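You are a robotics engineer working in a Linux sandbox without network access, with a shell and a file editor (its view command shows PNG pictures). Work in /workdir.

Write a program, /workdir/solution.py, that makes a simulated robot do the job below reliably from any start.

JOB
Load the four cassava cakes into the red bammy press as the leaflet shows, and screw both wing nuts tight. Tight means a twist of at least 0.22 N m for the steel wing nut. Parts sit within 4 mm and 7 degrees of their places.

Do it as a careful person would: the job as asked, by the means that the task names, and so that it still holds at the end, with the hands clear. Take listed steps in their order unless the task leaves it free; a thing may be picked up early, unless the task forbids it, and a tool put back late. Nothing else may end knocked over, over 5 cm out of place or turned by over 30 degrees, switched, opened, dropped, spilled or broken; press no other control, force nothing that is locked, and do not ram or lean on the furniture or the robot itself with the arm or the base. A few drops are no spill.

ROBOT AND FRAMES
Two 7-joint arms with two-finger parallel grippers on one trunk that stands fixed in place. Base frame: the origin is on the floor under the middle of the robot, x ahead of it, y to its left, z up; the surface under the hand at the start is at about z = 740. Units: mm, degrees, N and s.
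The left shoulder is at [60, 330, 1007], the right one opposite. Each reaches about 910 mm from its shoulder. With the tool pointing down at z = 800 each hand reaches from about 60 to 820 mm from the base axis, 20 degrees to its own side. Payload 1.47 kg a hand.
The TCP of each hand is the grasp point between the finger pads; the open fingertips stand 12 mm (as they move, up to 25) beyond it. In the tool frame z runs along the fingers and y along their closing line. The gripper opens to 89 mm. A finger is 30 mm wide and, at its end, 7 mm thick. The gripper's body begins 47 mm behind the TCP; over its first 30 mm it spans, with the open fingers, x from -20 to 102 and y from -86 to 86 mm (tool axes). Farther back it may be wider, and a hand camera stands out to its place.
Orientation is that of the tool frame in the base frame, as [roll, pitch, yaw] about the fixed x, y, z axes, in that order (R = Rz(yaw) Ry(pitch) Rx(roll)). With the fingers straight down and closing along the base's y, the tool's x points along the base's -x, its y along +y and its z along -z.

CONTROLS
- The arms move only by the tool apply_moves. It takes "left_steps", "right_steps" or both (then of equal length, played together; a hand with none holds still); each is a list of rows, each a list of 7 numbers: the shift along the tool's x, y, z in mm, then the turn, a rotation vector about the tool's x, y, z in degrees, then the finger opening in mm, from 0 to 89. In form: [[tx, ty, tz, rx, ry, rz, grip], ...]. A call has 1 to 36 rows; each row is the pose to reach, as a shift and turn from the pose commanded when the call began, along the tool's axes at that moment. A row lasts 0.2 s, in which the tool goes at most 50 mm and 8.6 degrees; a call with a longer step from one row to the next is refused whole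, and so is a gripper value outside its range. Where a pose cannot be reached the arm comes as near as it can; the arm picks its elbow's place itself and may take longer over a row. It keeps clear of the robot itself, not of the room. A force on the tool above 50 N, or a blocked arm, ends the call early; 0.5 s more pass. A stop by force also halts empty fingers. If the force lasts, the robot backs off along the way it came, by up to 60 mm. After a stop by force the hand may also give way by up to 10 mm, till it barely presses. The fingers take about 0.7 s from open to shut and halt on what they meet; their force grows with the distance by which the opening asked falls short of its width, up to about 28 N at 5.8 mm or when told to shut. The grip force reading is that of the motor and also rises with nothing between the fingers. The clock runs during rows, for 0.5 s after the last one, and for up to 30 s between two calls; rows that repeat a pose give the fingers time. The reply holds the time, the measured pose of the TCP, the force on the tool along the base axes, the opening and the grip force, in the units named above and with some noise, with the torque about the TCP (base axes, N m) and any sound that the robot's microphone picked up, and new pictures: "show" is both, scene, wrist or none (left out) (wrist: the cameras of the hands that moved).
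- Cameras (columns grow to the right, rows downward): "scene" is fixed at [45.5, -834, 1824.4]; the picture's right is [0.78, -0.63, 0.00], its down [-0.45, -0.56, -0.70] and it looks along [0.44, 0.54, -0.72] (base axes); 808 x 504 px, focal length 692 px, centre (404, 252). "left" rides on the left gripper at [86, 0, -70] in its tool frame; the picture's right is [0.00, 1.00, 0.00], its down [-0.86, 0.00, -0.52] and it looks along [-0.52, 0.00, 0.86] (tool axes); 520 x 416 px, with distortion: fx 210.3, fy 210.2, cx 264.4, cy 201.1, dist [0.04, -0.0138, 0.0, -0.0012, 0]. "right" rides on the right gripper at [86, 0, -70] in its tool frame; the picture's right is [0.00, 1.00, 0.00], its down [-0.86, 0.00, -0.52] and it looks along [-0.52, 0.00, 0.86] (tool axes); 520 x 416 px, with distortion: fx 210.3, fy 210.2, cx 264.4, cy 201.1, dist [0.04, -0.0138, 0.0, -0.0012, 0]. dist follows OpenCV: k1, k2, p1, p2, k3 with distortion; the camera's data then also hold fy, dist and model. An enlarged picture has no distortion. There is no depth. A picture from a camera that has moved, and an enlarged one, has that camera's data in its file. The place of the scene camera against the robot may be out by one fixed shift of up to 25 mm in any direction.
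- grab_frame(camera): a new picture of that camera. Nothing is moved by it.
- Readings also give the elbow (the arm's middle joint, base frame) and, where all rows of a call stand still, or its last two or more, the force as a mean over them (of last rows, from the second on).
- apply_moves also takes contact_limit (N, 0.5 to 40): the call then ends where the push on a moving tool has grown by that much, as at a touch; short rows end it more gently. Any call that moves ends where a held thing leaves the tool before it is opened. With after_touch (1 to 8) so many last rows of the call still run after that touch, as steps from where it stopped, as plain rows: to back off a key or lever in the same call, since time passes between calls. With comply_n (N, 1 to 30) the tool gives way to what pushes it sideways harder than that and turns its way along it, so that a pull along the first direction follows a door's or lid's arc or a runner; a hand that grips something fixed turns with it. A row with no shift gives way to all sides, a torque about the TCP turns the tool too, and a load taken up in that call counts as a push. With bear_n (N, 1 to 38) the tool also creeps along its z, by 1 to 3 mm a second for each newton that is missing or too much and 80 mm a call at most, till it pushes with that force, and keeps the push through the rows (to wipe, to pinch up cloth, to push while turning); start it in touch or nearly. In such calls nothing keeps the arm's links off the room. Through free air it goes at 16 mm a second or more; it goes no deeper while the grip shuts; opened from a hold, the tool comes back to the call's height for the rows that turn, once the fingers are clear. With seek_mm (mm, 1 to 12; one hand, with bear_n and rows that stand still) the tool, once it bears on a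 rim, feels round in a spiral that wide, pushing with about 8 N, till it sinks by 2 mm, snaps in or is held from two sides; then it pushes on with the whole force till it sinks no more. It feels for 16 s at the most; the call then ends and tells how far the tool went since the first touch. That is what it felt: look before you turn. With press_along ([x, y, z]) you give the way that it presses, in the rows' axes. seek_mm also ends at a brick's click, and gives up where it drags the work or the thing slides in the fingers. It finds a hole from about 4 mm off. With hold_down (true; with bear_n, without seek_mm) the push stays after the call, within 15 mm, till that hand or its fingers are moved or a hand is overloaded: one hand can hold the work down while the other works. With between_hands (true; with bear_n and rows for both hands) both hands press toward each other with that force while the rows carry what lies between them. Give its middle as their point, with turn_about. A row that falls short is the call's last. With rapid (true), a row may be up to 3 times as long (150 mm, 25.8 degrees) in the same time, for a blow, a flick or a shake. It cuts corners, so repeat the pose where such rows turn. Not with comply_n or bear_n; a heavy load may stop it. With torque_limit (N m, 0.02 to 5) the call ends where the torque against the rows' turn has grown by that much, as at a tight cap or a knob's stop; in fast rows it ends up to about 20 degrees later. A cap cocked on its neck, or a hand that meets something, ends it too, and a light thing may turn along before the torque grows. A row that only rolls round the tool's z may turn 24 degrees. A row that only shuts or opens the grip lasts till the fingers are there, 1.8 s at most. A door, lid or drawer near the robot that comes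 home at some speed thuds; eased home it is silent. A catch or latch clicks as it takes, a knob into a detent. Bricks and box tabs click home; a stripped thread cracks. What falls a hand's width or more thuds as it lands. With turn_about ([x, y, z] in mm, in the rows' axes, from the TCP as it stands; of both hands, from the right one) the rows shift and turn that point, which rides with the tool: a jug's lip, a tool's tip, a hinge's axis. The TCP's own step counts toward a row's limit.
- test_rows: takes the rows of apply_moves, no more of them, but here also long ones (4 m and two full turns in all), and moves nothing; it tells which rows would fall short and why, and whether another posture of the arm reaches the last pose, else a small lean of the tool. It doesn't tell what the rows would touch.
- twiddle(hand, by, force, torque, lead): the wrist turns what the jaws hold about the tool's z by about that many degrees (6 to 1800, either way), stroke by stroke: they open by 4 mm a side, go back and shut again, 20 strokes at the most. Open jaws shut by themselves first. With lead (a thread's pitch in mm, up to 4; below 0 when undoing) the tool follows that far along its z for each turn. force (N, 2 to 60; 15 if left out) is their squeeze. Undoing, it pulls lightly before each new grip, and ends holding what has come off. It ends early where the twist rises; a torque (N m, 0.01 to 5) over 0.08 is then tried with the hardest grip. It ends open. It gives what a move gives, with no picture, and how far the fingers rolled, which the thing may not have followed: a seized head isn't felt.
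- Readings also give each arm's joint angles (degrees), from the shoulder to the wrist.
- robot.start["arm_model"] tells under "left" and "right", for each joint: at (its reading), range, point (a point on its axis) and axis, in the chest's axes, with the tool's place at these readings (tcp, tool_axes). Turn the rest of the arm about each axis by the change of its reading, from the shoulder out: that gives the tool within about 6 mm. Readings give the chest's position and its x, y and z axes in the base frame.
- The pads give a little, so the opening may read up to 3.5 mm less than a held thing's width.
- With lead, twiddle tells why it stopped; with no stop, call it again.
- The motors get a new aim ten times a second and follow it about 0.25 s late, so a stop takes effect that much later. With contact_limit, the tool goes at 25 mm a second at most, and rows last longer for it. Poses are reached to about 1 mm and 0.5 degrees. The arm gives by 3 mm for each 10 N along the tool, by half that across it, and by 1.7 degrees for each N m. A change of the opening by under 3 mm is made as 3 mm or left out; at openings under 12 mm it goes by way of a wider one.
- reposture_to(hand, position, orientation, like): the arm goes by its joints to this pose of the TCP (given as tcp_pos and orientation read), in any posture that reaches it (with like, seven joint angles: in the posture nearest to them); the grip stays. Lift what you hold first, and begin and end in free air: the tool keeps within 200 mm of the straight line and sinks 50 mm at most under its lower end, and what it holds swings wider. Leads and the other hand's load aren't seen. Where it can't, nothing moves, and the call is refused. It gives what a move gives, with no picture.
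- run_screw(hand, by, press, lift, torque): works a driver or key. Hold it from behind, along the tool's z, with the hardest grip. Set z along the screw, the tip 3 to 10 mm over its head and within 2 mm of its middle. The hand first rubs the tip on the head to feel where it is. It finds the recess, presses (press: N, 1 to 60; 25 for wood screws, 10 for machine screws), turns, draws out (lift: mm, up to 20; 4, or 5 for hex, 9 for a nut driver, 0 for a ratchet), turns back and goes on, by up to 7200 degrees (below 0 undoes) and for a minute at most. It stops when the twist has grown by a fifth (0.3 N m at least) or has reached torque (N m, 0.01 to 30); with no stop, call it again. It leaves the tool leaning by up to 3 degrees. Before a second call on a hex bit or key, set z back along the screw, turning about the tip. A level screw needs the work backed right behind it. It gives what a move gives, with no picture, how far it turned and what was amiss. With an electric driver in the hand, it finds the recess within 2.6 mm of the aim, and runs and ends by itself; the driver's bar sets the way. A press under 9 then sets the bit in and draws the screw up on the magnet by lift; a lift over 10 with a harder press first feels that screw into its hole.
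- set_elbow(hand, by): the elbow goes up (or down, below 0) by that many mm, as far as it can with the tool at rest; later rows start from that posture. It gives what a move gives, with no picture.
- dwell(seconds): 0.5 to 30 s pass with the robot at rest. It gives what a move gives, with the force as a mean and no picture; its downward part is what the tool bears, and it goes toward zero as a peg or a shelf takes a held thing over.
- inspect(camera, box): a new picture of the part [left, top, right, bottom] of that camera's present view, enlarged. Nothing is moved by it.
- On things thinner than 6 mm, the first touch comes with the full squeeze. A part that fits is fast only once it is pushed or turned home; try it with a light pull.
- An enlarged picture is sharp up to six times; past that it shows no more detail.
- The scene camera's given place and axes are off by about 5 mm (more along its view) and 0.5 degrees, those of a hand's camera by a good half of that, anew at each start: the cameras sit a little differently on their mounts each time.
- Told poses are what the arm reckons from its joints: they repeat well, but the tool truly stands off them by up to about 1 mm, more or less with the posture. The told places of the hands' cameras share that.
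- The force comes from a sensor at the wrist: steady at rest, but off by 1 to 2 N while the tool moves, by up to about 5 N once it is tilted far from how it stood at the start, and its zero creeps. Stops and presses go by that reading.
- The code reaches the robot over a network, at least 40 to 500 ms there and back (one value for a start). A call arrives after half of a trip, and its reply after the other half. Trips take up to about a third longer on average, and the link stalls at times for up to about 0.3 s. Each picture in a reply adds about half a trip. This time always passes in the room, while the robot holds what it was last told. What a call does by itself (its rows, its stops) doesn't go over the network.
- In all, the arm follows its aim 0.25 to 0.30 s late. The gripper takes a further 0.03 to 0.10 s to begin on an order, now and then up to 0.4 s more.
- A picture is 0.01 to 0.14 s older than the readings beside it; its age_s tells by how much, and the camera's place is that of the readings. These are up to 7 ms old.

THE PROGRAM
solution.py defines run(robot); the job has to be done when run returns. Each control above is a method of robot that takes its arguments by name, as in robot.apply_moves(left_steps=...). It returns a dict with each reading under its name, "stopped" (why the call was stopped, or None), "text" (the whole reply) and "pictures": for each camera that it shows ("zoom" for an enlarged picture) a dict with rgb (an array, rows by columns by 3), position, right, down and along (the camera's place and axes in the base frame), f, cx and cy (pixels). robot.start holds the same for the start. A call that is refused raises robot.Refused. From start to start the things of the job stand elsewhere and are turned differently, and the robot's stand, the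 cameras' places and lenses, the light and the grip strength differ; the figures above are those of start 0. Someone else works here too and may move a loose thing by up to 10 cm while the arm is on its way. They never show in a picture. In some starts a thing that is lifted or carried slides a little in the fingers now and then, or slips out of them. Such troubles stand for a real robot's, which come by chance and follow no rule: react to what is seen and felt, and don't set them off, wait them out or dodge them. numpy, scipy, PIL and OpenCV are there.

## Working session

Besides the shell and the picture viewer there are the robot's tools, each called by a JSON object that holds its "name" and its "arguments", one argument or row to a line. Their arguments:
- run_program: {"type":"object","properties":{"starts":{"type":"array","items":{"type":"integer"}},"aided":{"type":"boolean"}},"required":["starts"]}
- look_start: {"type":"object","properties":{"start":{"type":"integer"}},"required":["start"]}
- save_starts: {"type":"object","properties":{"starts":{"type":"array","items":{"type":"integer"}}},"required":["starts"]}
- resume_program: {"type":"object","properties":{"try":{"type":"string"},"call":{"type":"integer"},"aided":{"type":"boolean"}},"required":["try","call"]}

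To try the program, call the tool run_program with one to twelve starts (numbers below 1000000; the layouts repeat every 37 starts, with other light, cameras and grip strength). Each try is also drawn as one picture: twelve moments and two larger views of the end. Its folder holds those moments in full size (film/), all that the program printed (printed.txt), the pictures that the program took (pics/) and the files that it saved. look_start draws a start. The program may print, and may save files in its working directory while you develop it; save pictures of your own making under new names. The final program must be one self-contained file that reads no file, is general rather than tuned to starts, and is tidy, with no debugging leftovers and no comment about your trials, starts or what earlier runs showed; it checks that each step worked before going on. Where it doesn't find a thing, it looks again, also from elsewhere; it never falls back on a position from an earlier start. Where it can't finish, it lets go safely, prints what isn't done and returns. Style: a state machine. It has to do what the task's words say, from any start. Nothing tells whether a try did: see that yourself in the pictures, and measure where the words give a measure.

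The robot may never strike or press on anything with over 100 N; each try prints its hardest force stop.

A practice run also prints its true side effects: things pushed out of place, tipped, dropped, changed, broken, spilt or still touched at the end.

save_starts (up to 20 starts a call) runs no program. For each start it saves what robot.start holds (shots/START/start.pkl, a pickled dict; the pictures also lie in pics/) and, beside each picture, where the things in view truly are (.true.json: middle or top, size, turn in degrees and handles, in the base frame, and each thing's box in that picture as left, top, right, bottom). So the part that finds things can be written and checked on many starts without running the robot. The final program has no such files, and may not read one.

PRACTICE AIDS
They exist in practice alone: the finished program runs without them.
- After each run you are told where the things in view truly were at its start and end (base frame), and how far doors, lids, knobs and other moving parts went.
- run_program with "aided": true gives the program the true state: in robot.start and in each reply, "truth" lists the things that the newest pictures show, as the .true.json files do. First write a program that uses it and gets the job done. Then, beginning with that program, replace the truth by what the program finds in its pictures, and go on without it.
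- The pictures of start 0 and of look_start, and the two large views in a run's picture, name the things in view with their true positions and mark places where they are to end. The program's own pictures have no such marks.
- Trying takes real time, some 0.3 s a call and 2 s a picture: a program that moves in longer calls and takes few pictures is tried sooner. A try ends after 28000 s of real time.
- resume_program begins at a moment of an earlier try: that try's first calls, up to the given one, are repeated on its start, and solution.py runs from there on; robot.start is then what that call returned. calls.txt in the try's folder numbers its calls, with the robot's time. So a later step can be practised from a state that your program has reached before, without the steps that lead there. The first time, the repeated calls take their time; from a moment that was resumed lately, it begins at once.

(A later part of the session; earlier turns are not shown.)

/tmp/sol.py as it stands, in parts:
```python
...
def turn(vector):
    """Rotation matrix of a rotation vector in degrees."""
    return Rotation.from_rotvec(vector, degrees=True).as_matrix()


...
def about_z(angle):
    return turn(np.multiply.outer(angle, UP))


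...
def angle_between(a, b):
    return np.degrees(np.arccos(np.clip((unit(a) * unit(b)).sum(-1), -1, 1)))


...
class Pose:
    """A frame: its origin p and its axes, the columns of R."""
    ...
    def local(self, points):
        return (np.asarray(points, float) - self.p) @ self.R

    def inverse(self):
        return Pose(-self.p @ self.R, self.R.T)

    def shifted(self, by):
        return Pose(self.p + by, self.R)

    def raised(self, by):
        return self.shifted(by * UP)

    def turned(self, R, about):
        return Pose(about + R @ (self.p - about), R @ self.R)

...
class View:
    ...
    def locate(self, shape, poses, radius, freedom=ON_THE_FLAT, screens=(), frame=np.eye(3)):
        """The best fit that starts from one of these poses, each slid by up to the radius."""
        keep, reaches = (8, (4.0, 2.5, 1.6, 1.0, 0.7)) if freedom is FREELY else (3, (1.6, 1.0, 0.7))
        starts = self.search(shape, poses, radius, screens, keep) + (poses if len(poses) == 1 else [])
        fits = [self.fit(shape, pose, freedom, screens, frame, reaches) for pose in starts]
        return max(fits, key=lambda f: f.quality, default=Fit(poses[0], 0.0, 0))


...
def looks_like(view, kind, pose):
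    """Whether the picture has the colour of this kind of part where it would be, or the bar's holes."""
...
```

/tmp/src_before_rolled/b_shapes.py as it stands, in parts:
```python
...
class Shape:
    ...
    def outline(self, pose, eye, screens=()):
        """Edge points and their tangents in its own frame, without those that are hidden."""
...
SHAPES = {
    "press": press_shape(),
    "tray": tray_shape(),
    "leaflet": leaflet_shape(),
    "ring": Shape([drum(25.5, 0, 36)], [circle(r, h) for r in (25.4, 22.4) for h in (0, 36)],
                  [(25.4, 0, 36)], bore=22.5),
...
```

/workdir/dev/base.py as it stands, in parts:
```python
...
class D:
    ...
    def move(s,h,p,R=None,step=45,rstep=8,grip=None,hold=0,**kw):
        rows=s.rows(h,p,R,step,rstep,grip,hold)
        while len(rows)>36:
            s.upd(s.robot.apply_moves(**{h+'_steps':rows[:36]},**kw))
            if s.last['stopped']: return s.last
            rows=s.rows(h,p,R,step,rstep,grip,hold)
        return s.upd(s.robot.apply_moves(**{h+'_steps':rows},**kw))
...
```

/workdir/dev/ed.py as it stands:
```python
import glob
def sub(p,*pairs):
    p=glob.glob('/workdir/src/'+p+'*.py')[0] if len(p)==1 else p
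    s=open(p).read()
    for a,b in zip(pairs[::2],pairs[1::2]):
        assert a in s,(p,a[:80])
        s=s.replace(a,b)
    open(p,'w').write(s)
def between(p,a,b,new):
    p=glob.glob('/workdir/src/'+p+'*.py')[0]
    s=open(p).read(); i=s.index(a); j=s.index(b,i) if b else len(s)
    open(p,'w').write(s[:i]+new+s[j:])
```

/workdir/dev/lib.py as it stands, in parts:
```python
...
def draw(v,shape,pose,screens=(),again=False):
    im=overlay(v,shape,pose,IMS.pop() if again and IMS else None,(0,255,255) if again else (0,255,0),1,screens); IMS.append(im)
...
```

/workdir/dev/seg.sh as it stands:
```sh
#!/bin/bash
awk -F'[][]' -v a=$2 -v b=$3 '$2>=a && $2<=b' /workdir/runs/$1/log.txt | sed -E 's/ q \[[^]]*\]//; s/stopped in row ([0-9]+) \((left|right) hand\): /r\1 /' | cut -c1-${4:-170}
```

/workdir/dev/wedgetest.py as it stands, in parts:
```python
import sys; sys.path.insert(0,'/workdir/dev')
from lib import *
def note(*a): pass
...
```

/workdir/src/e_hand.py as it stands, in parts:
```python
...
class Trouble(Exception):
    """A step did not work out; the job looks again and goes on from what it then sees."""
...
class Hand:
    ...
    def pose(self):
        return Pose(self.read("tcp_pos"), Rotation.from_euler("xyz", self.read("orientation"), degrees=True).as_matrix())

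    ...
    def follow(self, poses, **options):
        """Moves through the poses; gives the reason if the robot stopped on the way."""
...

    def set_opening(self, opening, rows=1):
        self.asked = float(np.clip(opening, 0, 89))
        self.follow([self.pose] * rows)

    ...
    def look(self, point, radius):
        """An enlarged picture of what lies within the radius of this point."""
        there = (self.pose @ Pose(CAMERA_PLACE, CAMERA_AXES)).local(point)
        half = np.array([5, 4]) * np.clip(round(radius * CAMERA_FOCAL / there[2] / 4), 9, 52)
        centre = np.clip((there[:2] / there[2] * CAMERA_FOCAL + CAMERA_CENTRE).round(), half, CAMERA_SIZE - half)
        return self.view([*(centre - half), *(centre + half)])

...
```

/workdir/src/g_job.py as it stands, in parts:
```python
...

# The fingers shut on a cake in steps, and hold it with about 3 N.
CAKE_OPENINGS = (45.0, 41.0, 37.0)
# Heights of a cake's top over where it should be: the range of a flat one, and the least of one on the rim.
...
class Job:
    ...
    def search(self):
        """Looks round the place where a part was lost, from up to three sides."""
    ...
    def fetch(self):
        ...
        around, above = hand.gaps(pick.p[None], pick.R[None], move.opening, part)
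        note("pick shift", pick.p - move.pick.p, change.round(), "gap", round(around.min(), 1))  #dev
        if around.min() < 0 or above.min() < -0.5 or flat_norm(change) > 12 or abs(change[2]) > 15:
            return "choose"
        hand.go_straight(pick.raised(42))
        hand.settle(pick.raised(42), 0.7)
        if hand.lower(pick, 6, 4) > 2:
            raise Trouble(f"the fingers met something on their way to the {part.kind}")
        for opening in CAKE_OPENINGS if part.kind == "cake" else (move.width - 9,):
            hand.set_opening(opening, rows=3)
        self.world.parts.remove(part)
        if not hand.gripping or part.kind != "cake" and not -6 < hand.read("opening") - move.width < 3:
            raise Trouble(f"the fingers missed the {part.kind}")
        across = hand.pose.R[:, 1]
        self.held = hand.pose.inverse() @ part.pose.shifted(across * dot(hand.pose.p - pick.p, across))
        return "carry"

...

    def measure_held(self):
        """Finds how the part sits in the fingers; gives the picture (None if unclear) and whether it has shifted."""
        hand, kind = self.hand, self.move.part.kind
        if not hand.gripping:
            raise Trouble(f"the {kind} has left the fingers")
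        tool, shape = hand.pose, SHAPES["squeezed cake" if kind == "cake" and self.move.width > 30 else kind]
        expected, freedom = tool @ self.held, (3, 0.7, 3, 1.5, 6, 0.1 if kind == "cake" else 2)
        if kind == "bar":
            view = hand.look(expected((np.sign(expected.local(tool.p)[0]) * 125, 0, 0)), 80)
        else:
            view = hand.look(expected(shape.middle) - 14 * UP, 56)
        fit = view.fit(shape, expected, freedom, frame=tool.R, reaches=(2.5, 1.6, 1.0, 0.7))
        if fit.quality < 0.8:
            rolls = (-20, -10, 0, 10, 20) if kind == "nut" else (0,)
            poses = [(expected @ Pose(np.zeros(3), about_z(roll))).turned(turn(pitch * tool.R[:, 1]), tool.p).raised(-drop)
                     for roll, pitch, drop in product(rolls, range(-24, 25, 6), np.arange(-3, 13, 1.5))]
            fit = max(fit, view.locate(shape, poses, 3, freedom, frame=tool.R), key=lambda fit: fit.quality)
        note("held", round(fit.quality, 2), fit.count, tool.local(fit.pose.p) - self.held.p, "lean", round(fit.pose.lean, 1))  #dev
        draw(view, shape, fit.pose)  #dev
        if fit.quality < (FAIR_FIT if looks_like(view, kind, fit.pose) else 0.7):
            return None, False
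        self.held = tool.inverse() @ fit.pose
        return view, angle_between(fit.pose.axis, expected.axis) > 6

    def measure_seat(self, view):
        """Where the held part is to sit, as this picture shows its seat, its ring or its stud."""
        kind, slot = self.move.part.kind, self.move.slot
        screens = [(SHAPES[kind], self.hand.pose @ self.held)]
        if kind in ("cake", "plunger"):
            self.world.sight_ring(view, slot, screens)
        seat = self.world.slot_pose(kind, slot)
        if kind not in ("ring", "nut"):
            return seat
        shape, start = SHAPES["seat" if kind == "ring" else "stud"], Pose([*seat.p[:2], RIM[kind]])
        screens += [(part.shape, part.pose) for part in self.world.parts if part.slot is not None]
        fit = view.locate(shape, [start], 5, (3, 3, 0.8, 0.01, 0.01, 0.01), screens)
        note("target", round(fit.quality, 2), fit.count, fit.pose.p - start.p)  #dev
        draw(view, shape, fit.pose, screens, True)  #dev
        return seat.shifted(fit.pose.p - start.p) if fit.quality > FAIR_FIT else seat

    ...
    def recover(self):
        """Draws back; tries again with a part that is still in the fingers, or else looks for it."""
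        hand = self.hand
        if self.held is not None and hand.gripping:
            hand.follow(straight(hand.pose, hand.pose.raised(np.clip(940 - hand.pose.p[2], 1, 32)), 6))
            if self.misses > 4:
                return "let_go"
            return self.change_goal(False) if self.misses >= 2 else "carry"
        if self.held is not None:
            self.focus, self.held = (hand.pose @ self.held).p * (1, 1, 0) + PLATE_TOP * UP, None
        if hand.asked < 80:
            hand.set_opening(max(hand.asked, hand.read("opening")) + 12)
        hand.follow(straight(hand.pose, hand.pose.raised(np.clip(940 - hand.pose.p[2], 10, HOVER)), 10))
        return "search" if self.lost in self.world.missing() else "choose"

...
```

{"name": "run_program", "arguments": {
  "starts": [148,125,152,164,113,85],
  "aided": true
}}

```text
start 148: the program ran to its end; ended at 758 s after 469 calls; force stops 0; side effects: none; picture: runs/033_start148/film.png
truly, at the start (base frame, mm): press ring middle [602.0, 244.0, 758.0], turned 135.0 degrees; cassava cake middle [616.0, -384.0, 755.0], turned -90.0 degrees; wooden plunger middle [659.0, 132.0, 760.0], turned -44.0 degrees; press ring middle [437.0, 197.0, 758.0], turned -73.0 degrees; cassava cake middle [616.0, -464.0, 755.0], turned -90.0 degrees; wooden plunger middle [722.0, -33.0, 760.0], turned -78.0 degrees; press ring middle [707.0, 251.0, 758.0], turned 71.0 degrees; cassava cake middle [696.0, -384.0, 755.0], turned -90.0 degrees; wooden plunger middle [711.0, -121.0, 760.0], turned -113.0 degrees; press ring middle [498.0, 281.0, 758.0], turned -44.0 degrees; cassava cake middle [696.0, -464.0, 755.0], turned -90.0 degrees; wooden plunger middle [673.0, -193.0, 760.0], turned -79.0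 degrees; press bar middle [467.0, -141.0, 749.0], turned -91.0 degrees; steel wing nut middle [728.0, 122.0, 751.0], turned -105.0 degrees; steel wing nut middle [708.0, -256.0, 751.0], turned -90.0 degrees
truly, at the end (base frame, mm): press ring middle [602.0, 244.0, 758.0], turned 135.0 degrees; cassava cake middle [616.0, -383.0, 755.0], turned -99.0 degrees; wooden plunger middle [659.0, 132.0, 760.0], turned -44.0 degrees; press ring middle [437.0, 197.0, 758.0], turned -73.0 degrees; cassava cake middle [616.0, -464.0, 755.0], turned -89.0 degrees; wooden plunger middle [722.0, -33.0, 760.0], turned -78.0 degrees; press ring middle [707.0, 251.0, 758.0], turned 71.0 degrees; cassava cake middle [695.0, -387.0, 755.0], turned -94.0 degrees; wooden plunger middle [711.0, -121.0, 760.0], turned -113.0 degrees; press ring middle [498.0, 281.0, 758.0], turned -44.0 degrees; cassava cake middle [695.0, -467.0, 755.0], turned -93.0 degrees; wooden plunger middle [673.0, -193.0, 760.0], turned -79.0 degrees; press bar middle [467.0, -141.0, 749.0], turned -91.0 degrees; steel wing nut middle [728.0, 122.0, 751.0], turned -105.0 degrees; steel wing nut middle [708.0, -256.0, 751.0], turned -90.0 degrees; blue enamel tray middle [656.0, -424.0, 746.0], turned -90.0 degrees

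start 125: the program ran to its end; ended at 727 s after 468 calls; force stops 0; side effects: none; picture: runs/033_start125/film.png
truly, at the start (base frame, mm): press ring middle [713.0, 216.0, 758.0], turned -165.0 degrees; cassava cake middle [570.0, -549.0, 755.0], turned -73.0 degrees; wooden plunger middle [536.0, 49.0, 760.0], turned 29.0 degrees; press ring middle [402.0, 27.0, 758.0], turned 123.0 degrees; cassava cake middle [593.0, -625.0, 755.0], turned -73.0 degrees; wooden plunger middle [667.0, -91.0, 760.0], turned -104.0 degrees; press ring middle [554.0, 149.0, 758.0], turned -126.0 degrees; cassava cake middle [647.0, -526.0, 755.0], turned -73.0 degrees; wooden plunger middle [700.0, -243.0, 760.0], turned -60.0 degrees; press ring middle [702.0, 23.0, 758.0], turned -84.0 degrees; cassava cake middle [670.0, -602.0, 755.0], turned -73.0 degrees; wooden plunger middle [676.0, -334.0, 760.0], turned -121.0 degrees; press bar middle [439.0, -228.0, 749.0], turned 65.0 degrees; steel wing nut middle [768.0, 100.0, 749.0], turned 128.0 degrees; steel wing nut middle [495.0, -471.0, 749.0], turned -128.0 degrees
truly, at the end (base frame, mm): press ring middle [713.0, 216.0, 758.0], turned -165.0 degrees; cassava cake middle [570.0, -549.0, 755.0], turned -81.0 degrees; wooden plunger middle [536.0, 49.0, 760.0], turned 29.0 degrees; press ring middle [402.0, 27.0, 758.0], turned 123.0 degrees; cassava cake middle [593.0, -625.0, 755.0], turned -69.0 degrees; wooden plunger middle [667.0, -91.0, 760.0], turned -104.0 degrees; press ring middle [554.0, 149.0, 758.0], turned -126.0 degrees; cassava cake middle [648.0, -527.0, 755.0], turned -81.0 degrees; wooden plunger middle [700.0, -243.0, 760.0], turned -60.0 degrees; press ring middle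 [702.0, 23.0, 758.0], turned -84.0 degrees; cassava cake middle [670.0, -603.0, 755.0], turned -81.0 degrees; wooden plunger middle [676.0, -334.0, 760.0], turned -121.0 degrees; press bar middle [439.0, -228.0, 749.0], turned 65.0 degrees; steel wing nut middle [768.0, 100.0, 749.0], turned 128.0 degrees; steel wing nut middle [495.0, -471.0, 749.0], turned -128.0 degrees; blue enamel tray middle [620.0, -575.0, 746.0], turned -73.0 degrees

start 152: the program ran to its end; ended at 788 s after 458 calls; force stops 0; side effects: bam cake broken; picture: runs/033_start152/film.png
truly, at the start (base frame, mm): press ring middle [674.0, 148.0, 758.0], turned -150.0 degrees; cassava cake middle [614.0, -441.0, 755.0], turned -106.0 degrees; wooden plunger middle [703.0, -32.0, 760.0], turned -105.0 degrees; press ring middle [597.0, 107.0, 758.0], turned 2.0 degrees; cassava cake middle [592.0, -518.0, 755.0], turned -106.0 degrees; wooden plunger middle [791.0, 86.0, 760.0], turned -172.0 degrees; press ring middle [756.0, 187.0, 758.0], turned 34.0 degrees; cassava cake middle [691.0, -463.0, 755.0], turned -106.0 degrees; wooden plunger middle [535.0, -327.0, 760.0], turned 44.0 degrees; press ring middle [658.0, 42.0, 758.0], turned -111.0 degrees; cassava cake middle [669.0, -540.0, 755.0], turned -106.0 degrees; wooden plunger middle [439.0, -351.0, 760.0], turned 64.0 degrees; press bar middle [482.0, -95.0, 749.0], turned -88.0 degrees; steel wing nut middle [540.0, 183.0, 749.0], turned -160.0 degrees; steel wing nut middle [752.0, -376.0, 751.0], turned -67.0 degrees
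truly, at the end (base frame, mm): press ring middle [674.0, 148.0, 758.0], turned -150.0 degrees; cassava cake middle [618.0, -446.0, 755.0], turned -116.0 degrees; wooden plunger middle [703.0, -32.0, 760.0], turned -105.0 degrees; press ring middle [597.0, 107.0, 758.0], turned 2.0 degrees; cassava cake middle [591.0, -520.0, 755.0], turned -99.0 degrees; wooden plunger middle [791.0, 86.0, 760.0], turned -172.0 degrees; press ring middle [756.0, 187.0, 758.0], turned 34.0 degrees; cassava cake middle [692.0, -465.0, 755.0], turned -116.0 degrees; wooden plunger middle [535.0, -327.0, 760.0], turned 44.0 degrees; press ring middle [658.0, 42.0, 758.0], turned -111.0 degrees; cassava cake middle [665.0, -542.0, 753.0], turned -104.0 degrees; wooden plunger middle [439.0, -351.0, 760.0], turned 64.0 degrees; press bar middle [482.0, -95.0, 749.0], turned -88.0 degrees; steel wing nut middle [540.0, 183.0, 749.0], turned -160.0 degrees; steel wing nut middle [752.0, -376.0, 751.0], turned -67.0 degrees; blue enamel tray middle [641.0, -490.0, 746.0], turned -106.0 degrees

start 164: the program ran to its end; ended at 690 s after 474 calls; force stops 0; side effects: none; picture: runs/033_start164/film.png
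truly, at the start (base frame, mm): press ring middle [616.0, 221.0, 758.0], turned -129.0 degrees; cassava cake middle [539.0, -430.0, 755.0], turned -90.0 degrees; wooden plunger middle [716.0, 129.0, 760.0], turned -85.0 degrees; press ring middle [627.0, 102.0, 758.0], turned -137.0 degrees; cassava cake middle [539.0, -510.0, 755.0], turned -90.0 degrees; wooden plunger middle [758.0, -49.0, 760.0], turned -114.0 degrees; press ring middle [722.0, 269.0, 758.0], turned 44.0 degrees; cassava cake middle [619.0, -430.0, 755.0], turned -90.0 degrees; wooden plunger middle [741.0, -177.0, 760.0], turned -52.0 degrees; press ring middle [545.0, 167.0, 758.0], turned 44.0 degrees; cassava cake middle [619.0, -510.0, 755.0], turned -90.0 degrees; wooden plunger middle [778.0, -266.0, 760.0], turned -104.0 degrees; press bar middle [451.0, -42.0, 749.0], turned -101.0 degrees; steel wing nut middle [776.0, 64.0, 751.0], turned -115.0 degrees; steel wing nut middle [778.0, -409.0, 749.0], turned -83.0 degrees
truly, at the end (base frame, mm): press ring middle [616.0, 221.0, 758.0], turned -129.0 degrees; cassava cake middle [541.0, -429.0, 755.0], turned -101.0 degrees; wooden plunger middle [716.0, 129.0, 760.0], turned -85.0 degrees; press ring middle [627.0, 102.0, 758.0], turned -137.0 degrees; cassava cake middle [540.0, -506.0, 755.0], turned -101.0 degrees; wooden plunger middle [758.0, -49.0, 760.0], turned -114.0 degrees; press ring middle [722.0, 269.0, 758.0], turned 44.0 degrees; cassava cake middle [619.0, -427.0, 755.0], turned -79.0 degrees; wooden plunger middle [741.0, -177.0, 760.0], turned -52.0 degrees; press ring middle [545.0, 167.0, 758.0], turned 44.0 degrees; cassava cake middle [619.0, -511.0, 755.0], turned -101.0 degrees; wooden plunger middle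 [778.0, -266.0, 760.0], turned -104.0 degrees; press bar middle [451.0, -42.0, 749.0], turned -101.0 degrees; steel wing nut middle [776.0, 64.0, 751.0], turned -115.0 degrees; steel wing nut middle [778.0, -409.0, 749.0], turned -83.0 degrees; blue enamel tray middle [579.0, -470.0, 746.0], turned -90.0 degrees

start 113: the program ran to its end; ended at 682 s after 464 calls; force stops 0; side effects: none; picture: runs/033_start113/film.png
truly, at the start (base frame, mm): press ring middle [418.0, 189.0, 758.0], turned -44.0 degrees; cassava cake middle [559.0, -435.0, 755.0], turned -118.0 degrees; wooden plunger middle [686.0, 30.0, 760.0], turned -91.0 degrees; press ring middle [502.0, 79.0, 758.0], turned -72.0 degrees; cassava cake middle [522.0, -506.0, 755.0], turned -118.0 degrees; wooden plunger middle [744.0, 117.0, 760.0], turned -21.0 degrees; press ring middle [573.0, 273.0, 758.0], turned -170.0 degrees; cassava cake middle [630.0, -473.0, 755.0], turned -118.0 degrees; wooden plunger middle [740.0, -115.0, 760.0], turned -59.0 degrees; press ring middle [681.0, 169.0, 758.0], turned 145.0 degrees; cassava cake middle [593.0, -544.0, 755.0], turned -118.0 degrees; wooden plunger middle [709.0, -287.0, 760.0], turned -95.0 degrees; press bar middle [429.0, -227.0, 749.0], turned 86.0 degrees; steel wing nut middle [759.0, 192.0, 749.0], turned -41.0 degrees; steel wing nut middle [674.0, -346.0, 751.0], turned -72.0 degrees
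truly, at the end (base frame, mm): press ring middle [418.0, 189.0, 758.0], turned -44.0 degrees; cassava cake middle [560.0, -436.0, 755.0], turned -126.0 degrees; wooden plunger middle [686.0, 30.0, 760.0], turned -91.0 degrees; press ring middle [502.0, 79.0, 758.0], turned -72.0 degrees; cassava cake middle [523.0, -505.0, 755.0], turned -126.0 degrees; wooden plunger middle [744.0, 117.0, 760.0], turned -21.0 degrees; press ring middle [573.0, 273.0, 758.0], turned -170.0 degrees; cassava cake middle [632.0, -474.0, 755.0], turned -126.0 degrees; wooden plunger middle [740.0, -115.0, 760.0], turned -59.0 degrees; press ring middle [681.0, 169.0, 758.0], turned 145.0 degrees; cassava cake middle [593.0, -543.0, 755.0], turned -122.0 degrees; wooden plunger middle [709.0, -287.0, 760.0], turned -95.0 degrees; press bar middle [429.0, -227.0, 749.0], turned 86.0 degrees; steel wing nut middle [759.0, 192.0, 749.0], turned -41.0 degrees; steel wing nut middle [674.0, -346.0, 751.0], turned -72.0 degrees; blue enamel tray middle [576.0, -489.0, 746.0], turned -118.0 degrees

start 85: the program ran to its end; ended at 785 s after 473 calls; force stops 0; side effects: bam cake broken; picture: runs/033_start85/film.png
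truly, at the start (base frame, mm): press ring middle [431.0, 262.0, 758.0], turned 8.0 degrees; cassava cake middle [558.0, -381.0, 755.0], turned -114.0 degrees; wooden plunger middle [799.0, 136.0, 760.0], turned 165.0 degrees; press ring middle [591.0, 166.0, 758.0], turned 109.0 degrees; cassava cake middle [526.0, -454.0, 755.0], turned -114.0 degrees; wooden plunger middle [685.0, -72.0, 760.0], turned -90.0 degrees; press ring middle [372.0, 52.0, 758.0], turned -40.0 degrees; cassava cake middle [631.0, -413.0, 755.0], turned -114.0 degrees; wooden plunger middle [681.0, -204.0, 760.0], turned -52.0 degrees; press ring middle [707.0, 74.0, 758.0], turned -95.0 degrees; cassava cake middle [599.0, -486.0, 755.0], turned -114.0 degrees; wooden plunger middle [663.0, -262.0, 760.0], turned -70.0 degrees; press bar middle [388.0, -177.0, 749.0], turned -59.0 degrees; steel wing nut middle [514.0, -105.0, 749.0], turned -6.0 degrees; steel wing nut middle [740.0, -351.0, 751.0], turned -80.0 degrees
truly, at the end (base frame, mm): press ring middle [431.0, 262.0, 758.0], turned 8.0 degrees; cassava cake middle [558.0, -379.0, 752.0], turned -113.0 degrees; wooden plunger middle [799.0, 136.0, 760.0], turned 165.0 degrees; press ring middle [591.0, 166.0, 758.0], turned 109.0 degrees; cassava cake middle [526.0, -454.0, 755.0], turned -108.0 degrees; wooden plunger middle [685.0, -72.0, 760.0], turned -90.0 degrees; press ring middle [372.0, 52.0, 758.0], turned -40.0 degrees; cassava cake middle [632.0, -414.0, 755.0], turned -121.0 degrees; wooden plunger middle [681.0, -204.0, 760.0], turned -52.0 degrees; press ring middle [707.0, 74.0, 758.0], turned -95.0 degrees; cassava cake middle [599.0, -490.0, 755.0], turned -121.0 degrees; wooden plunger middle [663.0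, -262.0, 760.0], turned -70.0 degrees; press bar middle [388.0, -177.0, 749.0], turned -59.0 degrees; steel wing nut middle [514.0, -105.0, 749.0], turned -6.0 degrees; steel wing nut middle [740.0, -351.0, 751.0], turned -80.0 degrees; blue enamel tray middle [580.0, -433.0, 746.0], turned -114.0 degrees
```

```bash
cd /workdir; python - <<'P'
import glob,re,collections,numpy as np
T=collections.defaultdict(list)
for f in sorted(glob.glob('runs/033*/log.txt')):
    D=collections.defaultdict(list)
    for l in open(f):
        m=re.search(r'CLOSE (\w) (\S+) (.*)',l)
        if m: D[m[1]].append((m[2],np.array(eval(m[3]))))
    print(f)
    for v,rs in sorted(D.items()):
        F=np.array([r[1][:,1] for r in rs]); T[v]+=rs
        print(' ',v,'stops',[sum(r[0][i]=='x' for r in rs) for i in range(3)],'lifted force',F[:,1],'max',F.max())
for v,rs in sorted(T.items()): print(v,len(rs),[sum(r[0][i]=='x' for r in rs) for i in range(3)])
P
for s in 152 85; do echo == $s; grep CLOSE runs/033_start$s/log.txt | awk '{print}' | grep -E "x" | cut -c1-100; done
```

```text
runs/033_start113/log.txt
  B stops [3, 0, 0] lifted force [2.  2.7 2.3 2.5 2.8 2.3 2.6 1.9 2.6 1.6 1.7 2.4 2.5 3.  2.  1.4] max 4.8
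  D stops [0, 1, 1] lifted force [1.5 1.4 1.9 1.8 8.4 2.  1.9 1.6 2.  1.8 1.  2.3 2.  1.5 1.4 1.5] max 18.8
  H stops [4, 0, 0] lifted force [1.3 1.8 1.3 1.4 1.9 2.3 2.6 1.3 2.4 1.9 2.  1.7 1.7 1.1 1.9 1.1] max 3.2
  I stops [3, 0, 0] lifted force [2.5 2.1 2.6 2.8 3.  1.5 2.5 2.8 3.1 3.3 2.3 2.1 2.5 2.9 2.1 2.1] max 5.8
  J stops [1, 0, 0] lifted force [1.4 1.5 0.9 1.1 1.4 1.1 1.1 1.6 1.8 1.6 0.9 0.7 1.2 1.5 1.3 1.6] max 2.5
runs/033_start125/log.txt
  B stops [3, 0, 0] lifted force [2.7 2.4 2.3 1.  2.5 2.9 2.  2.5 3.  2.3 1.8 2.5 2.2 2.1 2.2 1.7] max 4.0
  D stops [0, 0, 0] lifted force [2.1 2.3 1.5 0.8 2.5 2.1 1.5 2.3 2.  1.3 1.8 1.1 1.4 1.6 1.2 1. ] max 3.0
  H stops [4, 0, 0] lifted force [2.  2.  0.5 1.1 1.9 2.7 1.9 2.2 2.1 2.8 2.6 1.7 2.  1.5 1.  1.1] max 2.9
  I stops [4, 0, 0] lifted force [2.4 2.6 1.3 1.3 2.5 2.3 1.7 2.4 2.9 3.2 2.6 2.5 2.  1.7 1.4 2.1] max 5.1
  J stops [0, 0, 0] lifted force [1.6 1.  0.8 0.9 1.8 0.8 1.4 1.1 1.8 1.3 1.2 1.5 1.4 1.1 1.4 0.9] max 2.7
runs/033_start148/log.txt
  B stops [2, 0, 0] lifted force [1.7 2.5 2.6 1.7 3.2 2.7 2.2 1.5 2.7 1.5 2.3 1.9 2.6 2.8 2.3 2.1] max 5.1
  D stops [1, 0, 0] lifted force [2.  1.  1.3 1.5 2.4 1.5 1.6 1.4 2.1 1.2 1.5 1.5 2.  1.5 2.  1.7] max 2.4
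  H stops [3, 0, 0] lifted force [2.1 1.6 2.5 1.7 2.5 1.3 0.8 1.  2.2 0.6 1.7 0.6 2.  2.6 1.4 2.3] max 3.1
  I stops [5, 0, 0] lifted force [2.8 2.9 1.8 2.5 1.7 2.6 2.7 2.2 2.8 1.5 1.9 1.9 3.9 2.6 2.1 1.9] max 3.9
  J stops [4, 0, 0] lifted force [0.8 1.  1.  0.7 1.2 0.5 0.4 0.4 1.7 0.6 0.5 0.1 1.4 1.3 0.8 1.6] max 2.0
runs/033_start152/log.txt
  B stops [2, 4, 0] lifted force [2.5 2.8 1.8 2.3 2.5 0.  1.4 2.4 2.8 2.4 2.5 0.  2.5 3.1 2.4 2.1] max 12.5
  D stops [0, 1, 0] lifted force [1.4 2.4 1.9 2.  2.  1.4 2.1 1.4 1.3 2.  2.3 0.1 2.4 1.7 1.6 0.8] max 7.6
  H stops [1, 2, 1] lifted force [1.9 1.7 1.8 1.8 2.2 1.3 1.  1.6 2.5 2.2 3.6 0.1 1.8 2.  2.  0.9] max 18.5
  I stops [0, 3, 0] lifted force [2.  2.2 2.1 1.7 2.4 1.7 2.  3.6 3.2 2.6 2.7 2.7 2.4 3.  2.7 2.5] max 8.0
  J stops [1, 0, 0] lifted force [1.3 0.9 0.6 1.1 2.  1.5 1.1 1.2 0.8 1.6 1.1 1.1 1.7 1.4 1.2 0.9] max 2.5
runs/033_start164/log.txt
  B stops [5, 0, 0] lifted force [2.6 2.1 1.7 2.4 4.3 2.2 2.4 1.8 1.3 1.6 1.2 1.9 4.8 1.9 0.8 1.7] max 5.1
  D stops [2, 0, 1] lifted force [1.7 1.7 1.8 1.5 2.3 1.7 2.1 1.1 0.9 1.7 0.9 1.4 3.  2.1 1.3 1.8] max 3.0
  H stops [4, 0, 0] lifted force [3.4 1.5 1.2 1.7 1.7 2.7 1.7 1.9 2.1 0.9 1.2 0.8 3.1 2.3 1.6 1.5] max 3.6
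  I stops [6, 1, 0] lifted force [1.7 2.6 3.1 0.9 4.6 2.4 2.  2.  4.6 1.9 0.8 2.8 5.6 1.9 2.  0.1] max 7.6
  J stops [3, 0, 0] lifted force [1.3 1.7 0.8 1.4 1.3 1.3 1.1 1.  2.1 0.9 0.3 1.1 1.9 1.2 0.9 0.7] max 2.4
runs/033_start85/log.txt
  B stops [7, 1, 0] lifted force [2.3 2.5 3.2 2.2 2.1 0.  0.  2.8 3.1 2.6 2.1 2.5 1.9 2.7 2.  2.1] max 3.9
  D stops [2, 2, 0] lifted force [2.1 1.7 1.6 1.3 2.  0.1 0.1 1.1 1.5 2.1 2.  2.4 1.6 1.6 0.8 1.1] max 7.7
  H stops [4, 1, 0] lifted force [1.8 2.1 1.8 2.6 1.9 0.  0.  2.5 2.3 1.4 1.4 2.3 1.9 2.  1.2 1.9] max 4.8
  I stops [5, 4, 0] lifted force [6.8 2.5 3.5 2.6 0.1 0.  0.1 2.4 3.1 2.9 1.5 2.  0.  1.6 1.4 2.3] max 20.9
  J stops [3, 2, 0] lifted force [2.3 1.8 1.  1.1 1.4 0.  0.  0.  1.3 1.2 1.1 0.6 1.2 1.3 0.7 1. ] max 13.3
B 96 [22, 5, 0]
D 96 [5, 4, 2]
H 96 [20, 3, 1]
I 96 [23, 8, 0]
J 96 [12, 2, 0]
== 152
[127] # CLOSE H ..x [(38.0, 2.6), (38.0, 1.8), (38.0, 2.6)]
[176] # CLOSE B .x. [(37.3, 7.3), (36.4, 0.0), (37.6, 2.3)]
[202] # CLOSE B x.. [(32.8, 12.5), (37.6, 1.4), (37.6, 1.7)]
[242] # CLOSE I .x. [(38.0, 5.2), (36.4, 3.6), (36.4, 3.0)]
[262] # CLOSE B .x. [(37.6, 7.3), (38.9, 2.8), (38.3, 2.0)]
[313] # CLOSE B x.. [(39.2, 5.8), (38.3, 2.5), (38.3, 2.4)]
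[323] # CLOSE H .x. [(38.9, 7.1), (39.2, 3.6), (38.9, 2.4)]
[328] # CLOSE I .x. [(37.3, 8.0), (38.0, 2.7), (38.0, 1.7)]
[338] # CLOSE B .x. [(38.3, 1.8), (36.7, 0.0), (37.6, 2.7)]
[343] # CLOSE D .x. [(40.9, 7.6), (36.7, 0.1), (37.6, 1.0)]
[348] # CLOSE H .x. [(39.6, 3.6), (37.3, 0.1), (37.6, 0.5)]
[388] # CLOSE I .x. [(37.3, 6.8), (38.3, 3.0), (38.0, 2.9)]
[398] # CLOSE B .x. [(37.3, 7.1), (38.3, 3.1), (38.3, 2.2)]
[434] # CLOSE H x.. [(39.6, 4.2), (38.3, 0.9), (38.3, 1.4)]
[445] # CLOSE J x.. [(39.6, 1.9), (39.2, 0.9), (39.2, 1.4)]
== 85
[57] # CLOSE I .x. [(35.2, 20.9), (38.4, 6.8), (37.1, 3.3)]
[63] # CLOSE J x.. [(41.3, 0.0), (39.0, 2.3), (38.7, 1.5)]
[94] # CLOSE B x.. [(39.7, 0.1), (36.8, 3.2), (36.8, 3.7)]
[105] # CLOSE H x.. [(38.7, 3.0), (38.4, 1.8), (38.4, 1.4)]
[121] # CLOSE B x.. [(38.1, 3.2), (37.8, 2.2), (37.8, 2.6)]
[137] # CLOSE I x.. [(38.1, 3.9), (38.1, 2.6), (38.1, 2.1)]
[152] # CLOSE J x.. [(39.7, 1.1), (39.7, 1.4), (39.7, 1.3)]
[158] # CLOSE B x.. [(38.4, 3.8), (38.1, 2.1), (38.1, 2.6)]
[173] # CLOSE I .x. [(37.1, 3.4), (37.1, 0.1), (38.4, 0.9)]
[178] # CLOSE J .x. [(42.9, 13.3), (38.1, 0.0), (38.4, 1.5)]
[184] # CLOSE B x.. [(35.5, 2.0), (37.8, 0.0), (38.4, 1.6)]
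[189] # CLOSE D .x. [(39.0, 7.7), (47.7, 0.1), (38.1, 0.7)]
[195] # CLOSE H x.. [(37.1, 0.3), (36.8, 0.0), (37.1, 0.7)]
[201] # CLOSE I x.. [(35.8, 0.3), (35.8, 0.0), (35.8, 0.5)]
[206] # CLOSE J .x. [(40.6, 4.4), (38.4, 0.0), (38.7, 1.1)]
[211] # CLOSE B .x. [(38.4, 3.7), (36.8, 0.0), (37.1, 1.4)]
[216] # CLOSE D .x. [(37.1, 4.9), (38.1, 0.1), (38.4, 1.3)]
[221] # CLOSE H .x. [(38.7, 4.8), (36.8, 0.0), (37.1, 0.8)]
[226] # CLOSE I .x. [(38.4, 3.4), (36.8, 0.1), (36.8, 1.0)]
[232] # CLOSE J x.. [(38.1, 1.0), (38.1, 0.0), (38.1, 1.2)]
[253] # CLOSE I x.. [(38.4, 5.2), (38.1, 2.4), (38.1, 2.2)]
[288] # CLOSE I x.. [(39.7, 0.0), (36.8, 2.9), (36.8, 2.9)]
[324] # CLOSE B x.. [(38.1, 2.2), (37.8, 2.1), (37.8, 1.8)]
[369] # CLOSE H x.. [(38.4, 2.1), (38.4, 1.9), (38.4, 1.7)]
[375] # CLOSE I xx. [(39.0, 0.2), (36.8, 0.0), (38.1, 2.8)]
[386] # CLOSE B x.. [(37.8, 1.9), (37.1, 1.9), (37.1, 1.5)]
[422] # CLOSE H x.. [(38.7, 1.3), (38.7, 1.2), (38.4, 1.1)]
[438] # CLOSE B x.. [(37.8, 2.7), (37.1, 2.0), (37.1, 1.9)]
[444] # CLOSE D x.. [(38.7, 0.5), (38.4, 0.8), (38.4, 1.1)]
[470] # CLOSE D x.. [(38.7, 0.7), (38.4, 1.1), (38.4, 0.9)]
```

```bash
cd /workdir; dev/seg.sh 033_start85 160 192 150; echo; dev/seg.sh 033_start152 330 350 150; echo; grep -B7 "CLOSE D .xx" runs/033_start113/log.txt | sed -E 's/q \[[^]]*\]//' | cut -c1-170; grep -n "squeezed" -A2 src/b_shapes.py
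```

```text
[160] r apply 2  t294 [559.9, -382.3, 777.1] [-179.8, -0.2, 110.2] F [0.1, 0.4, 0.0] op 44.0 44.8 0.0 
[161] r apply 3  t295 [559.9, -382.2, 777.5] [179.9, 0.1, 109.7] F [0.3, 0.4, 0.6] op 38.0 38.7 2.3 
[162] r apply 5  t297 [558.6, -381.8, 806.6] [179.9, 0.1, 110.1] F [0.1, 0.1, -0.4] op 38.0 38.7 2.0 
[163] r apply 5  t299 [559.1, -382.3, 778.3] [179.9, 0.1, 110.1] F [0.1, 0.2, -0.4] op 38.0 38.7 1.6 
[163] # CLOSE D ... [(38.7, 2.3), (38.7, 2.0), (38.7, 1.6)]
[164] r apply 1  t300 [559.2, -382.3, 778.5] [-179.8, -0.2, 110.1] F [-0.1, 0.2, 0.0] op 45.0 44.5 0.0 
[165] r apply 2  t301 [559.9, -382.6, 776.4] [179.9, 0.1, 110.1] F [-0.1, 0.3, 0.1] op 45.0 44.5 0.1 
[166] r apply 3  t302 [559.3, -382.4, 778.5] [179.9, 0.1, 110.1] F [0.1, 0.1, -0.1] op 38.0 38.4 1.5 
[167] r apply 5  t304 [559.8, -381.9, 807.1] [-179.9, -0.2, 109.6] F [0.0, 0.2, -0.4] op 38.0 38.4 1.9 
[168] r apply 5  t306 [559.7, -381.9, 777.8] [179.8, 0.2, 110.1] F [0.1, 0.3, -0.3] op 38.0 38.4 1.8 
[168] # CLOSE H ... [(38.4, 1.5), (38.4, 1.9), (38.4, 1.8)]
[169] r apply 1  t307 [559.7, -381.9, 778.0] [179.8, 0.2, 110.1] F [0.0, 0.3, -0.1] op 45.0 45.1 0.1 
[170] r apply 2  t309 [559.5, -382.8, 777.0] [-179.8, -0.2, 110.1] F [0.0, 0.3, 0.0] op 45.0 45.1 0.1 
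[171] r apply 3  t310 [559.5, -381.5, 777.9] [179.8, 0.2, 110.1] F [-0.1, 0.3, -0.1] op 37.0 37.1 3.4 
[172] r apply 5  t312 [559.9, -382.5, 807.2] [-179.9, -0.1, 110.1] F [0.0, 0.1, 0.0] op 37.0 37.1 0.1 r5 the held thing left the tool; the commanded p
[173] r apply 5  t315 [561.6, -382.8, 784.6] [179.6, 0.1, 110.0] F [-0.2, -0.4, 8.2] op 37.0 38.4 0.9 
[173] # CLOSE I .x. [(37.1, 3.4), (37.1, 0.1), (38.4, 0.9)]
[174] r apply 1  t318 [563.0, -382.7, 787.6] [179.7, 0.1, 110.0] F [0.2, 0.3, 1.0] op 45.0 44.5 0.1 
[175] r apply 2  t319 [558.6, -383.4, 777.4] [-179.7, 0.4, 109.8] F [-2.7, -1.7, 16.1] op 45.0 47.7 12.0 
[176] r apply 3  t321 [559.8, -382.8, 777.9] [-179.8, 0.1, 110.1] F [-2.3, -2.3, 17.5] op 39.0 42.9 13.3 
[177] r apply 5  t323 [556.6, -380.0, 797.4] [179.9, -0.8, 110.1] F [-0.1, 0.0, -0.3] op 39.0 38.1 0.0 r4 the held thing left the tool; the commanded 
[178] r apply 4  t324 [561.1, -382.2, 782.9] [-179.8, -0.1, 110.1] F [-1.6, 1.1, 8.6] op 39.0 38.4 1.5 
[178] # CLOSE J .x. [(42.9, 13.3), (38.1, 0.0), (38.4, 1.5)]
[179] r apply 1  t326 [561.2, -382.1, 784.4] [-179.7, -0.2, 110.1] F [0.4, 0.3, 1.7] op 45.0 45.1 0.0 
[180] r apply 2  t328 [558.8, -383.6, 776.7] [-180.0, 0.3, 110.0] F [-2.3, -0.6, 10.3] op 45.0 48.0 5.0 
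[181] r apply 3  t329 [560.3, -382.5, 779.4] [179.7, 0.1, 110.0] F [-0.7, 0.8, 4.9] op 37.0 35.5 2.0 r3 the held thing left the tool; the commanded po
[182] r apply 3  t331 [560.4, -382.5, 779.5] [179.7, 0.1, 110.0] F [-0.3, 0.5, 4.6] op 37.0 35.5 1.5 
[183] r apply 5  t333 [559.5, -382.2, 804.9] [179.8, 0.1, 109.9] F [0.0, 0.1, -0.2] op 37.0 37.8 0.0 
[184] r apply 5  t334 [560.6, -382.5, 783.1] [-179.8, -0.2, 110.0] F [-0.8, 0.2, 9.0] op 37.0 38.4 1.6 
[184] # CLOSE B x.. [(35.5, 2.0), (37.8, 0.0), (38.4, 1.6)]
[185] r apply 1  t337 [560.5, -382.8, 784.2] [-179.6, -0.2, 110.0] F [0.2, 0.1, 1.3] op 45.0 45.1 0.1 
[186] r apply 2  t338 [560.2, -383.2, 780.3] [-179.8, 0.2, 109.9] F [-3.6, -1.1, 17.4] op 44.0 44.8 4.7 
[187] r apply 3  t340 [562.6, -381.6, 779.5] [179.3, 0.3, 110.3] F [0.3, 0.0, 18.3] op 38.0 39.0 7.7 
[188] r apply 5  t341 [555.2, -381.1, 795.7] [-180.0, -0.4, 109.8] F [0.0, 0.3, -0.2] op 38.0 47.7 0.1 r4 the held thing left the tool; the commanded 
[189] r apply 4  t343 [560.5, -381.7, 782.0] [179.8, -0.1, 109.9] F [-1.1, 0.9, 5.4] op 38.0 38.1 0.7 
[189] # CLOSE D .x. [(39.0, 7.7), (47.7, 0.1), (38.1, 0.7)]
[190] r apply 1  t345 [560.7, -381.9, 783.0] [179.9, -0.1, 109.8] F [0.1, 0.4, 1.5] op 45.0 44.8 0.2 
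[191] r apply 2  t346 [558.7, -383.6, 777.4] [-179.5, 0.3, 110.3] F [-2.2, -0.3, 8.1] op 45.0 46.4 2.4 
[192] r apply 3  t348 [561.5, -382.4, 781.8] [-179.8, -0.2, 109.8] F [0.0, 0.7, 3.9] op 38.0 37.1 0.3 r3 the held thing left the tool; the commanded p

[330] r apply 2  t581 [669.2, -540.0, 777.1] [-179.9, 0.1, 120.0] F [0.2, 0.2, -0.2] op 45.0 44.8 0.2 
[331] r apply 3  t582 [668.7, -539.9, 777.4] [179.8, -0.3, 120.0] F [0.5, 0.2, 1.5] op 39.0 39.6 1.7 
[332] r apply 5  t584 [668.2, -539.8, 806.6] [-179.9, 0.2, 120.0] F [0.2, -0.1, -0.2] op 39.0 39.6 1.1 
[333] r apply 5  t586 [669.0, -540.6, 778.1] [179.8, -0.2, 120.0] F [0.5, 0.2, -0.5] op 39.0 39.6 1.2 
[333] # CLOSE J ... [(39.6, 1.7), (39.6, 1.1), (39.6, 1.2)]
[334] r apply 1  t587 [669.2, -539.9, 778.1] [179.8, -0.3, 120.0] F [0.3, 0.1, -0.2] op 45.0 45.2 0.0 
[335] r apply 2  t589 [669.0, -539.8, 776.8] [-179.9, 0.1, 120.0] F [0.2, 0.1, -0.1] op 45.0 45.2 0.1 
[336] r apply 3  t591 [668.6, -540.8, 777.4] [-179.9, 0.1, 119.9] F [0.2, 0.3, 0.4] op 37.0 38.3 1.8 
[337] r apply 5  t592 [668.5, -539.7, 795.7] [-179.8, 0.1, 120.0] F [-0.1, 0.0, -0.4] op 37.0 36.7 0.0 r2 the held thing left the tool; the commanded 
[338] r apply 4  t594 [670.4, -540.7, 785.0] [180.0, 0.3, 119.8] F [-2.2, 1.5, 9.9] op 37.0 37.6 2.7 
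[338] # CLOSE B .x. [(38.3, 1.8), (36.7, 0.0), (37.6, 2.7)]
[339] r apply 1  t596 [670.5, -540.6, 787.4] [-179.9, 0.3, 119.8] F [0.1, 0.2, 1.1] op 45.0 44.8 0.0 
[340] r apply 2  t598 [669.8, -542.4, 779.9] [179.8, 0.4, 120.1] F [-2.2, -1.3, 15.3] op 44.0 47.5 8.7 
[341] r apply 3  t600 [671.5, -540.7, 781.2] [179.9, 0.6, 120.2] F [1.0, -2.5, 18.0] op 38.0 40.9 7.6 
[342] r apply 5  t602 [664.1, -536.0, 791.6] [-179.9, -1.3, 119.6] F [0.1, 0.2, 0.2] op 38.0 36.7 0.1 r5 the held thing left the tool; the commanded p
[343] r apply 3  t603 [670.2, -540.0, 783.1] [-179.9, 0.1, 120.1] F [-1.5, 0.9, 6.8] op 38.0 37.6 1.0 
[343] # CLOSE D .x. [(40.9, 7.6), (36.7, 0.1), (37.6, 1.0)]
[344] r apply 1  t605 [670.9, -540.0, 784.8] [-179.8, -0.1, 120.1] F [0.4, 0.2, 1.5] op 45.0 45.2 0.1 
[345] r apply 2  t606 [667.5, -542.5, 777.9] [179.9, 0.4, 119.9] F [-2.5, -1.2, 9.6] op 45.0 48.1 4.1 
[346] r apply 3  t608 [670.3, -539.9, 781.2] [179.9, 0.4, 120.1] F [-1.3, -1.2, 13.1] op 38.0 39.6 3.6 
[347] r apply 5  t609 [668.1, -537.7, 798.9] [-180.0, -0.2, 120.3] F [0.1, 0.5, 0.0] op 38.0 37.3 0.1 r4 the held thing left the tool; the commanded p
[348] r apply 4  t611 [669.8, -540.7, 783.3] [179.9, -0.1, 120.2] F [-0.9, 0.7, 6.1] op 38.0 37.6 0.5 
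[348] # CLOSE H .x. [(39.6, 3.6), (37.3, 0.1), (37.6, 0.5)]
[349] r apply 1  t613 [670.0, -540.4, 784.5] [-180.0, -0.3, 120.2] F [0.5, 0.3, 1.1] op 45.0 45.5 0.0 
[350] r apply 1  t615 [669.9, -540.4, 784.4] [-180.0, -0.3, 120.2] F [0.1, 0.0, 0.0] op 54.0 54.4 0.1 

[155] r apply 5  t263 [559.5, -435.7, 778.0] [179.9, 0.1, 110.0] F [0.2, 0.0, -0.3] op 37.0 37.5 3.0  
[155] # CLOSE B ... [(37.5, 3.4), (37.5, 2.8), (37.5, 3.0)]
[156] r apply 1  t265 [559.5, -435.8, 778.1] [179.9, 0.1, 110.0] F [0.1, -0.1, 0.0] op 45.0 45.3 0.0  
[157] r apply 2  t266 [559.7, -435.9, 777.1] [-179.8, -0.3, 110.0] F [0.2, 0.0, 0.0] op 44.0 45.3 0.0  
[158] r apply 3  t267 [560.6, -436.3, 777.7] [180.0, 0.1, 110.0] F [-0.7, 0.3, 2.4] op 38.0 36.9 18.8  
[159] r apply 5  t268 [559.8, -435.8, 785.2] [179.9, 0.1, 110.0] F [0.0, -0.3, -0.1] op 38.0 38.1 8.4  stopped in row 1 (right hand): the held thing left the tool; the co
[160] r apply 2  t269 [560.2, -436.0, 778.8] [180.0, 0.1, 110.0] F [-0.4, 0.1, 1.3] op 38.0 39.3 3.3  stopped in row 2 (right hand): the held thing left the tool; the com
[160] # CLOSE D .xx [(36.9, 18.8), (38.1, 8.4), (39.3, 3.3)]
155:    "squeezed cake": cake_shape(0.91),
156-    "cake top": Shape([drum(19.5, 0, 22)], [circle(19.45, 22)]),
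157-    "plunger": Shape([drum(21.5, 0, 11), drum(11.0, 11, 38.7), drum(10.0, 11, 40)],
```

```bash
cd /workdir; python - <<'P'
import re
for l in open('runs/032_start85/log.txt'):
    m=re.search(r'F \[(\S+), (\S+), (\S+)\] op (\S+) (\S+) (\S+)',l)
    if m and (abs(float(m[3]))>2.5 or float(m[6])>4.8): print(re.sub(r'q \[[^]]*\]','',l)[:170].rstrip())
P
cat > /tmp/e2.py <<'P'
import sys; sys.path.insert(0,'/workdir/dev')
from ed import *
sub('g','''# The fingers shut on a cake in steps, and hold it with about 3 N.
CAKE_OPENINGS = (45.0, 41.0, 37.0)''','''# The fingers shut on a cake from close by, and hold it with about 2 N.
CAKE_OPENINGS = (45.0, 38.0)''',
'''        for opening in CAKE_OPENINGS if part.kind == "cake" else (move.width - 9,):
            hand.set_opening(opening, rows=3)
''','''        for opening in CAKE_OPENINGS if part.kind == "cake" else (move.width - 9,):
            if hand.set_opening(opening, rows=3) or opening == CAKE_OPENINGS[-1]:
                hand.set_opening(opening, rows=3)
''')
sub('e','''    def set_opening(self, opening, rows=1):
        self.asked = float(np.clip(opening, 0, 89))
        self.follow([self.pose] * rows)''','''    def set_opening(self, opening, rows=1):
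        self.asked = float(np.clip(opening, 0, 89))
        return self.follow([self.pose] * rows)''')
between('g','    def measure_held(self):','    def measure_seat(self','''    def fit_held(self):
        """A picture of the held part, and the fit of its outline."""
        hand, kind = self.hand, self.move.part.kind
        tool, shape = hand.pose, SHAPES["squeezed cake" if kind == "cake" and self.move.width > 30 else kind]
        expected, freedom = tool @ self.held, (3, 0.7, 3, 1.5, 6, 0.1 if kind == "cake" else 2)
        if kind == "bar":
            view = hand.look(expected((np.sign(expected.local(tool.p)[0]) * 125, 0, 0)), 80)
        else:
            view = hand.look(expected(shape.middle) - 14 * UP, 56)
        fit = view.fit(shape, expected, freedom, frame=tool.R, reaches=(2.5, 1.6, 1.0, 0.7))
        if fit.quality < 0.8:
            rolls = (-20, -10, 0, 10, 20) if kind == "nut" else (0,)
            poses = [(expected @ Pose(np.zeros(3), about_z(roll))).turned(turn(pitch * tool.R[:, 1]), tool.p).raised(-drop)
                     for roll, pitch, drop in product(rolls, range(-24, 25, 6), np.arange(-3, 13, 1.5))]
            fit = max(fit, view.locate(shape, poses, 3, freedom, frame=tool.R), key=lambda fit: fit.quality)
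        note("held", round(fit.quality, 2), fit.count, tool.local(fit.pose.p) - self.held.p, "lean", round(fit.pose.lean, 1))  #dev
        draw(view, shape, fit.pose)  #dev
        return view, fit

    def holding(self):
        """Whether a part is in the fingers; a cake is held so lightly that only a picture may tell."""
        return self.held is not None and (
            self.hand.gripping or self.move.part.kind == "cake" and self.fit_held()[1].quality > 0.7)

    def measure_held(self):
        """Finds how the part sits in the fingers; gives the picture (None if unclear) and whether it has shifted."""
        kind, before = self.move.part.kind, self.hand.pose @ self.held
        if not self.holding():
            raise Trouble(f"the {kind} has left the fingers")
        view, fit = self.fit_held()
        if fit.quality < (FAIR_FIT if looks_like(view, kind, fit.pose) else 0.7):
            return None, False
        self.held = self.hand.pose.inverse() @ fit.pose
        return view, angle_between(fit.pose.axis, before.axis) > 6

''')
sub('g','        if self.held is not None and hand.gripping:','        if self.holding():')
P
python /tmp/e2.py; grep -n "def cake_shape" -A10 src/b_shapes.py; grep -n "def wiggle" -A8 src/e_hand.py
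```

```text
[73] r apply 3  t153 [598.6, -488.1, 777.2] [-180.0, 0.0, 70.1] F [0.1, 0.4, 0.1] op 35.0 37.1 5.5  stopped in row 3 (right hand): the held thing left the tool; the comma
[159] r apply 3  t265 [631.9, -415.2, 778.0] [179.9, 0.1, 79.8] F [0.6, 0.0, 1.4] op 37.0 36.5 4.9
[424] r apply 3  t612 [558.5, -381.7, 777.5] [-179.9, -0.2, 150.1] F [0.1, 0.1, 0.4] op 35.0 35.8 5.5  stopped in row 3 (right hand): the held thing left the tool; the co
102:def cake_shape(squeeze=1.0):
103-    """A cake; between the fingers it is narrower along its y."""
104-    scale, outline = np.array([1.0, squeeze, 1.0]), toward(np.arange(0.0, 360.0, 15.0))
105-    solids = [prism((outline * radius * scale)[:, :2], low, 22 - low) for radius, low in ((21, 1.5), (19.5, 0))]
106-    circles = (circle(19.45, 22), circle(19.45, 0), circle(20.9, 1.5))
107-    return Shape(solids, [(points * scale, unit(tangents * scale)) for points, tangents in circles],
108-                 [(20.9, 1.5, 20.5)] if squeeze == 1 else ())
109-
110-
111-def bar_shape():
112-    edges = rectangle(172, 17, 0, 1, 5.0) + rectangle(172, 17, 18, 1, 5.0) + [circle(5.0, 18, x) for x in STUDS]
137:    def wiggle(self):
138-        """Bears down a little and sways what it holds, so that it slips off a ledge."""
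139-        pose = self.pose.raised(-1)
140-        swayed = [pose.turned(about_z(angle), pose.p) for angle in (0.8, -0.8)]
141-        swayed += [pose.shifted(side * pose.R[:, 1]) for side in (1.3, -1.3)]
142-        self.follow([*(pose for pose in swayed for _ in range(3)), pose])
143-
144-    def rub(self, pose, force):
145-        """Bears down with this force and twists the fingers to and fro."""
```

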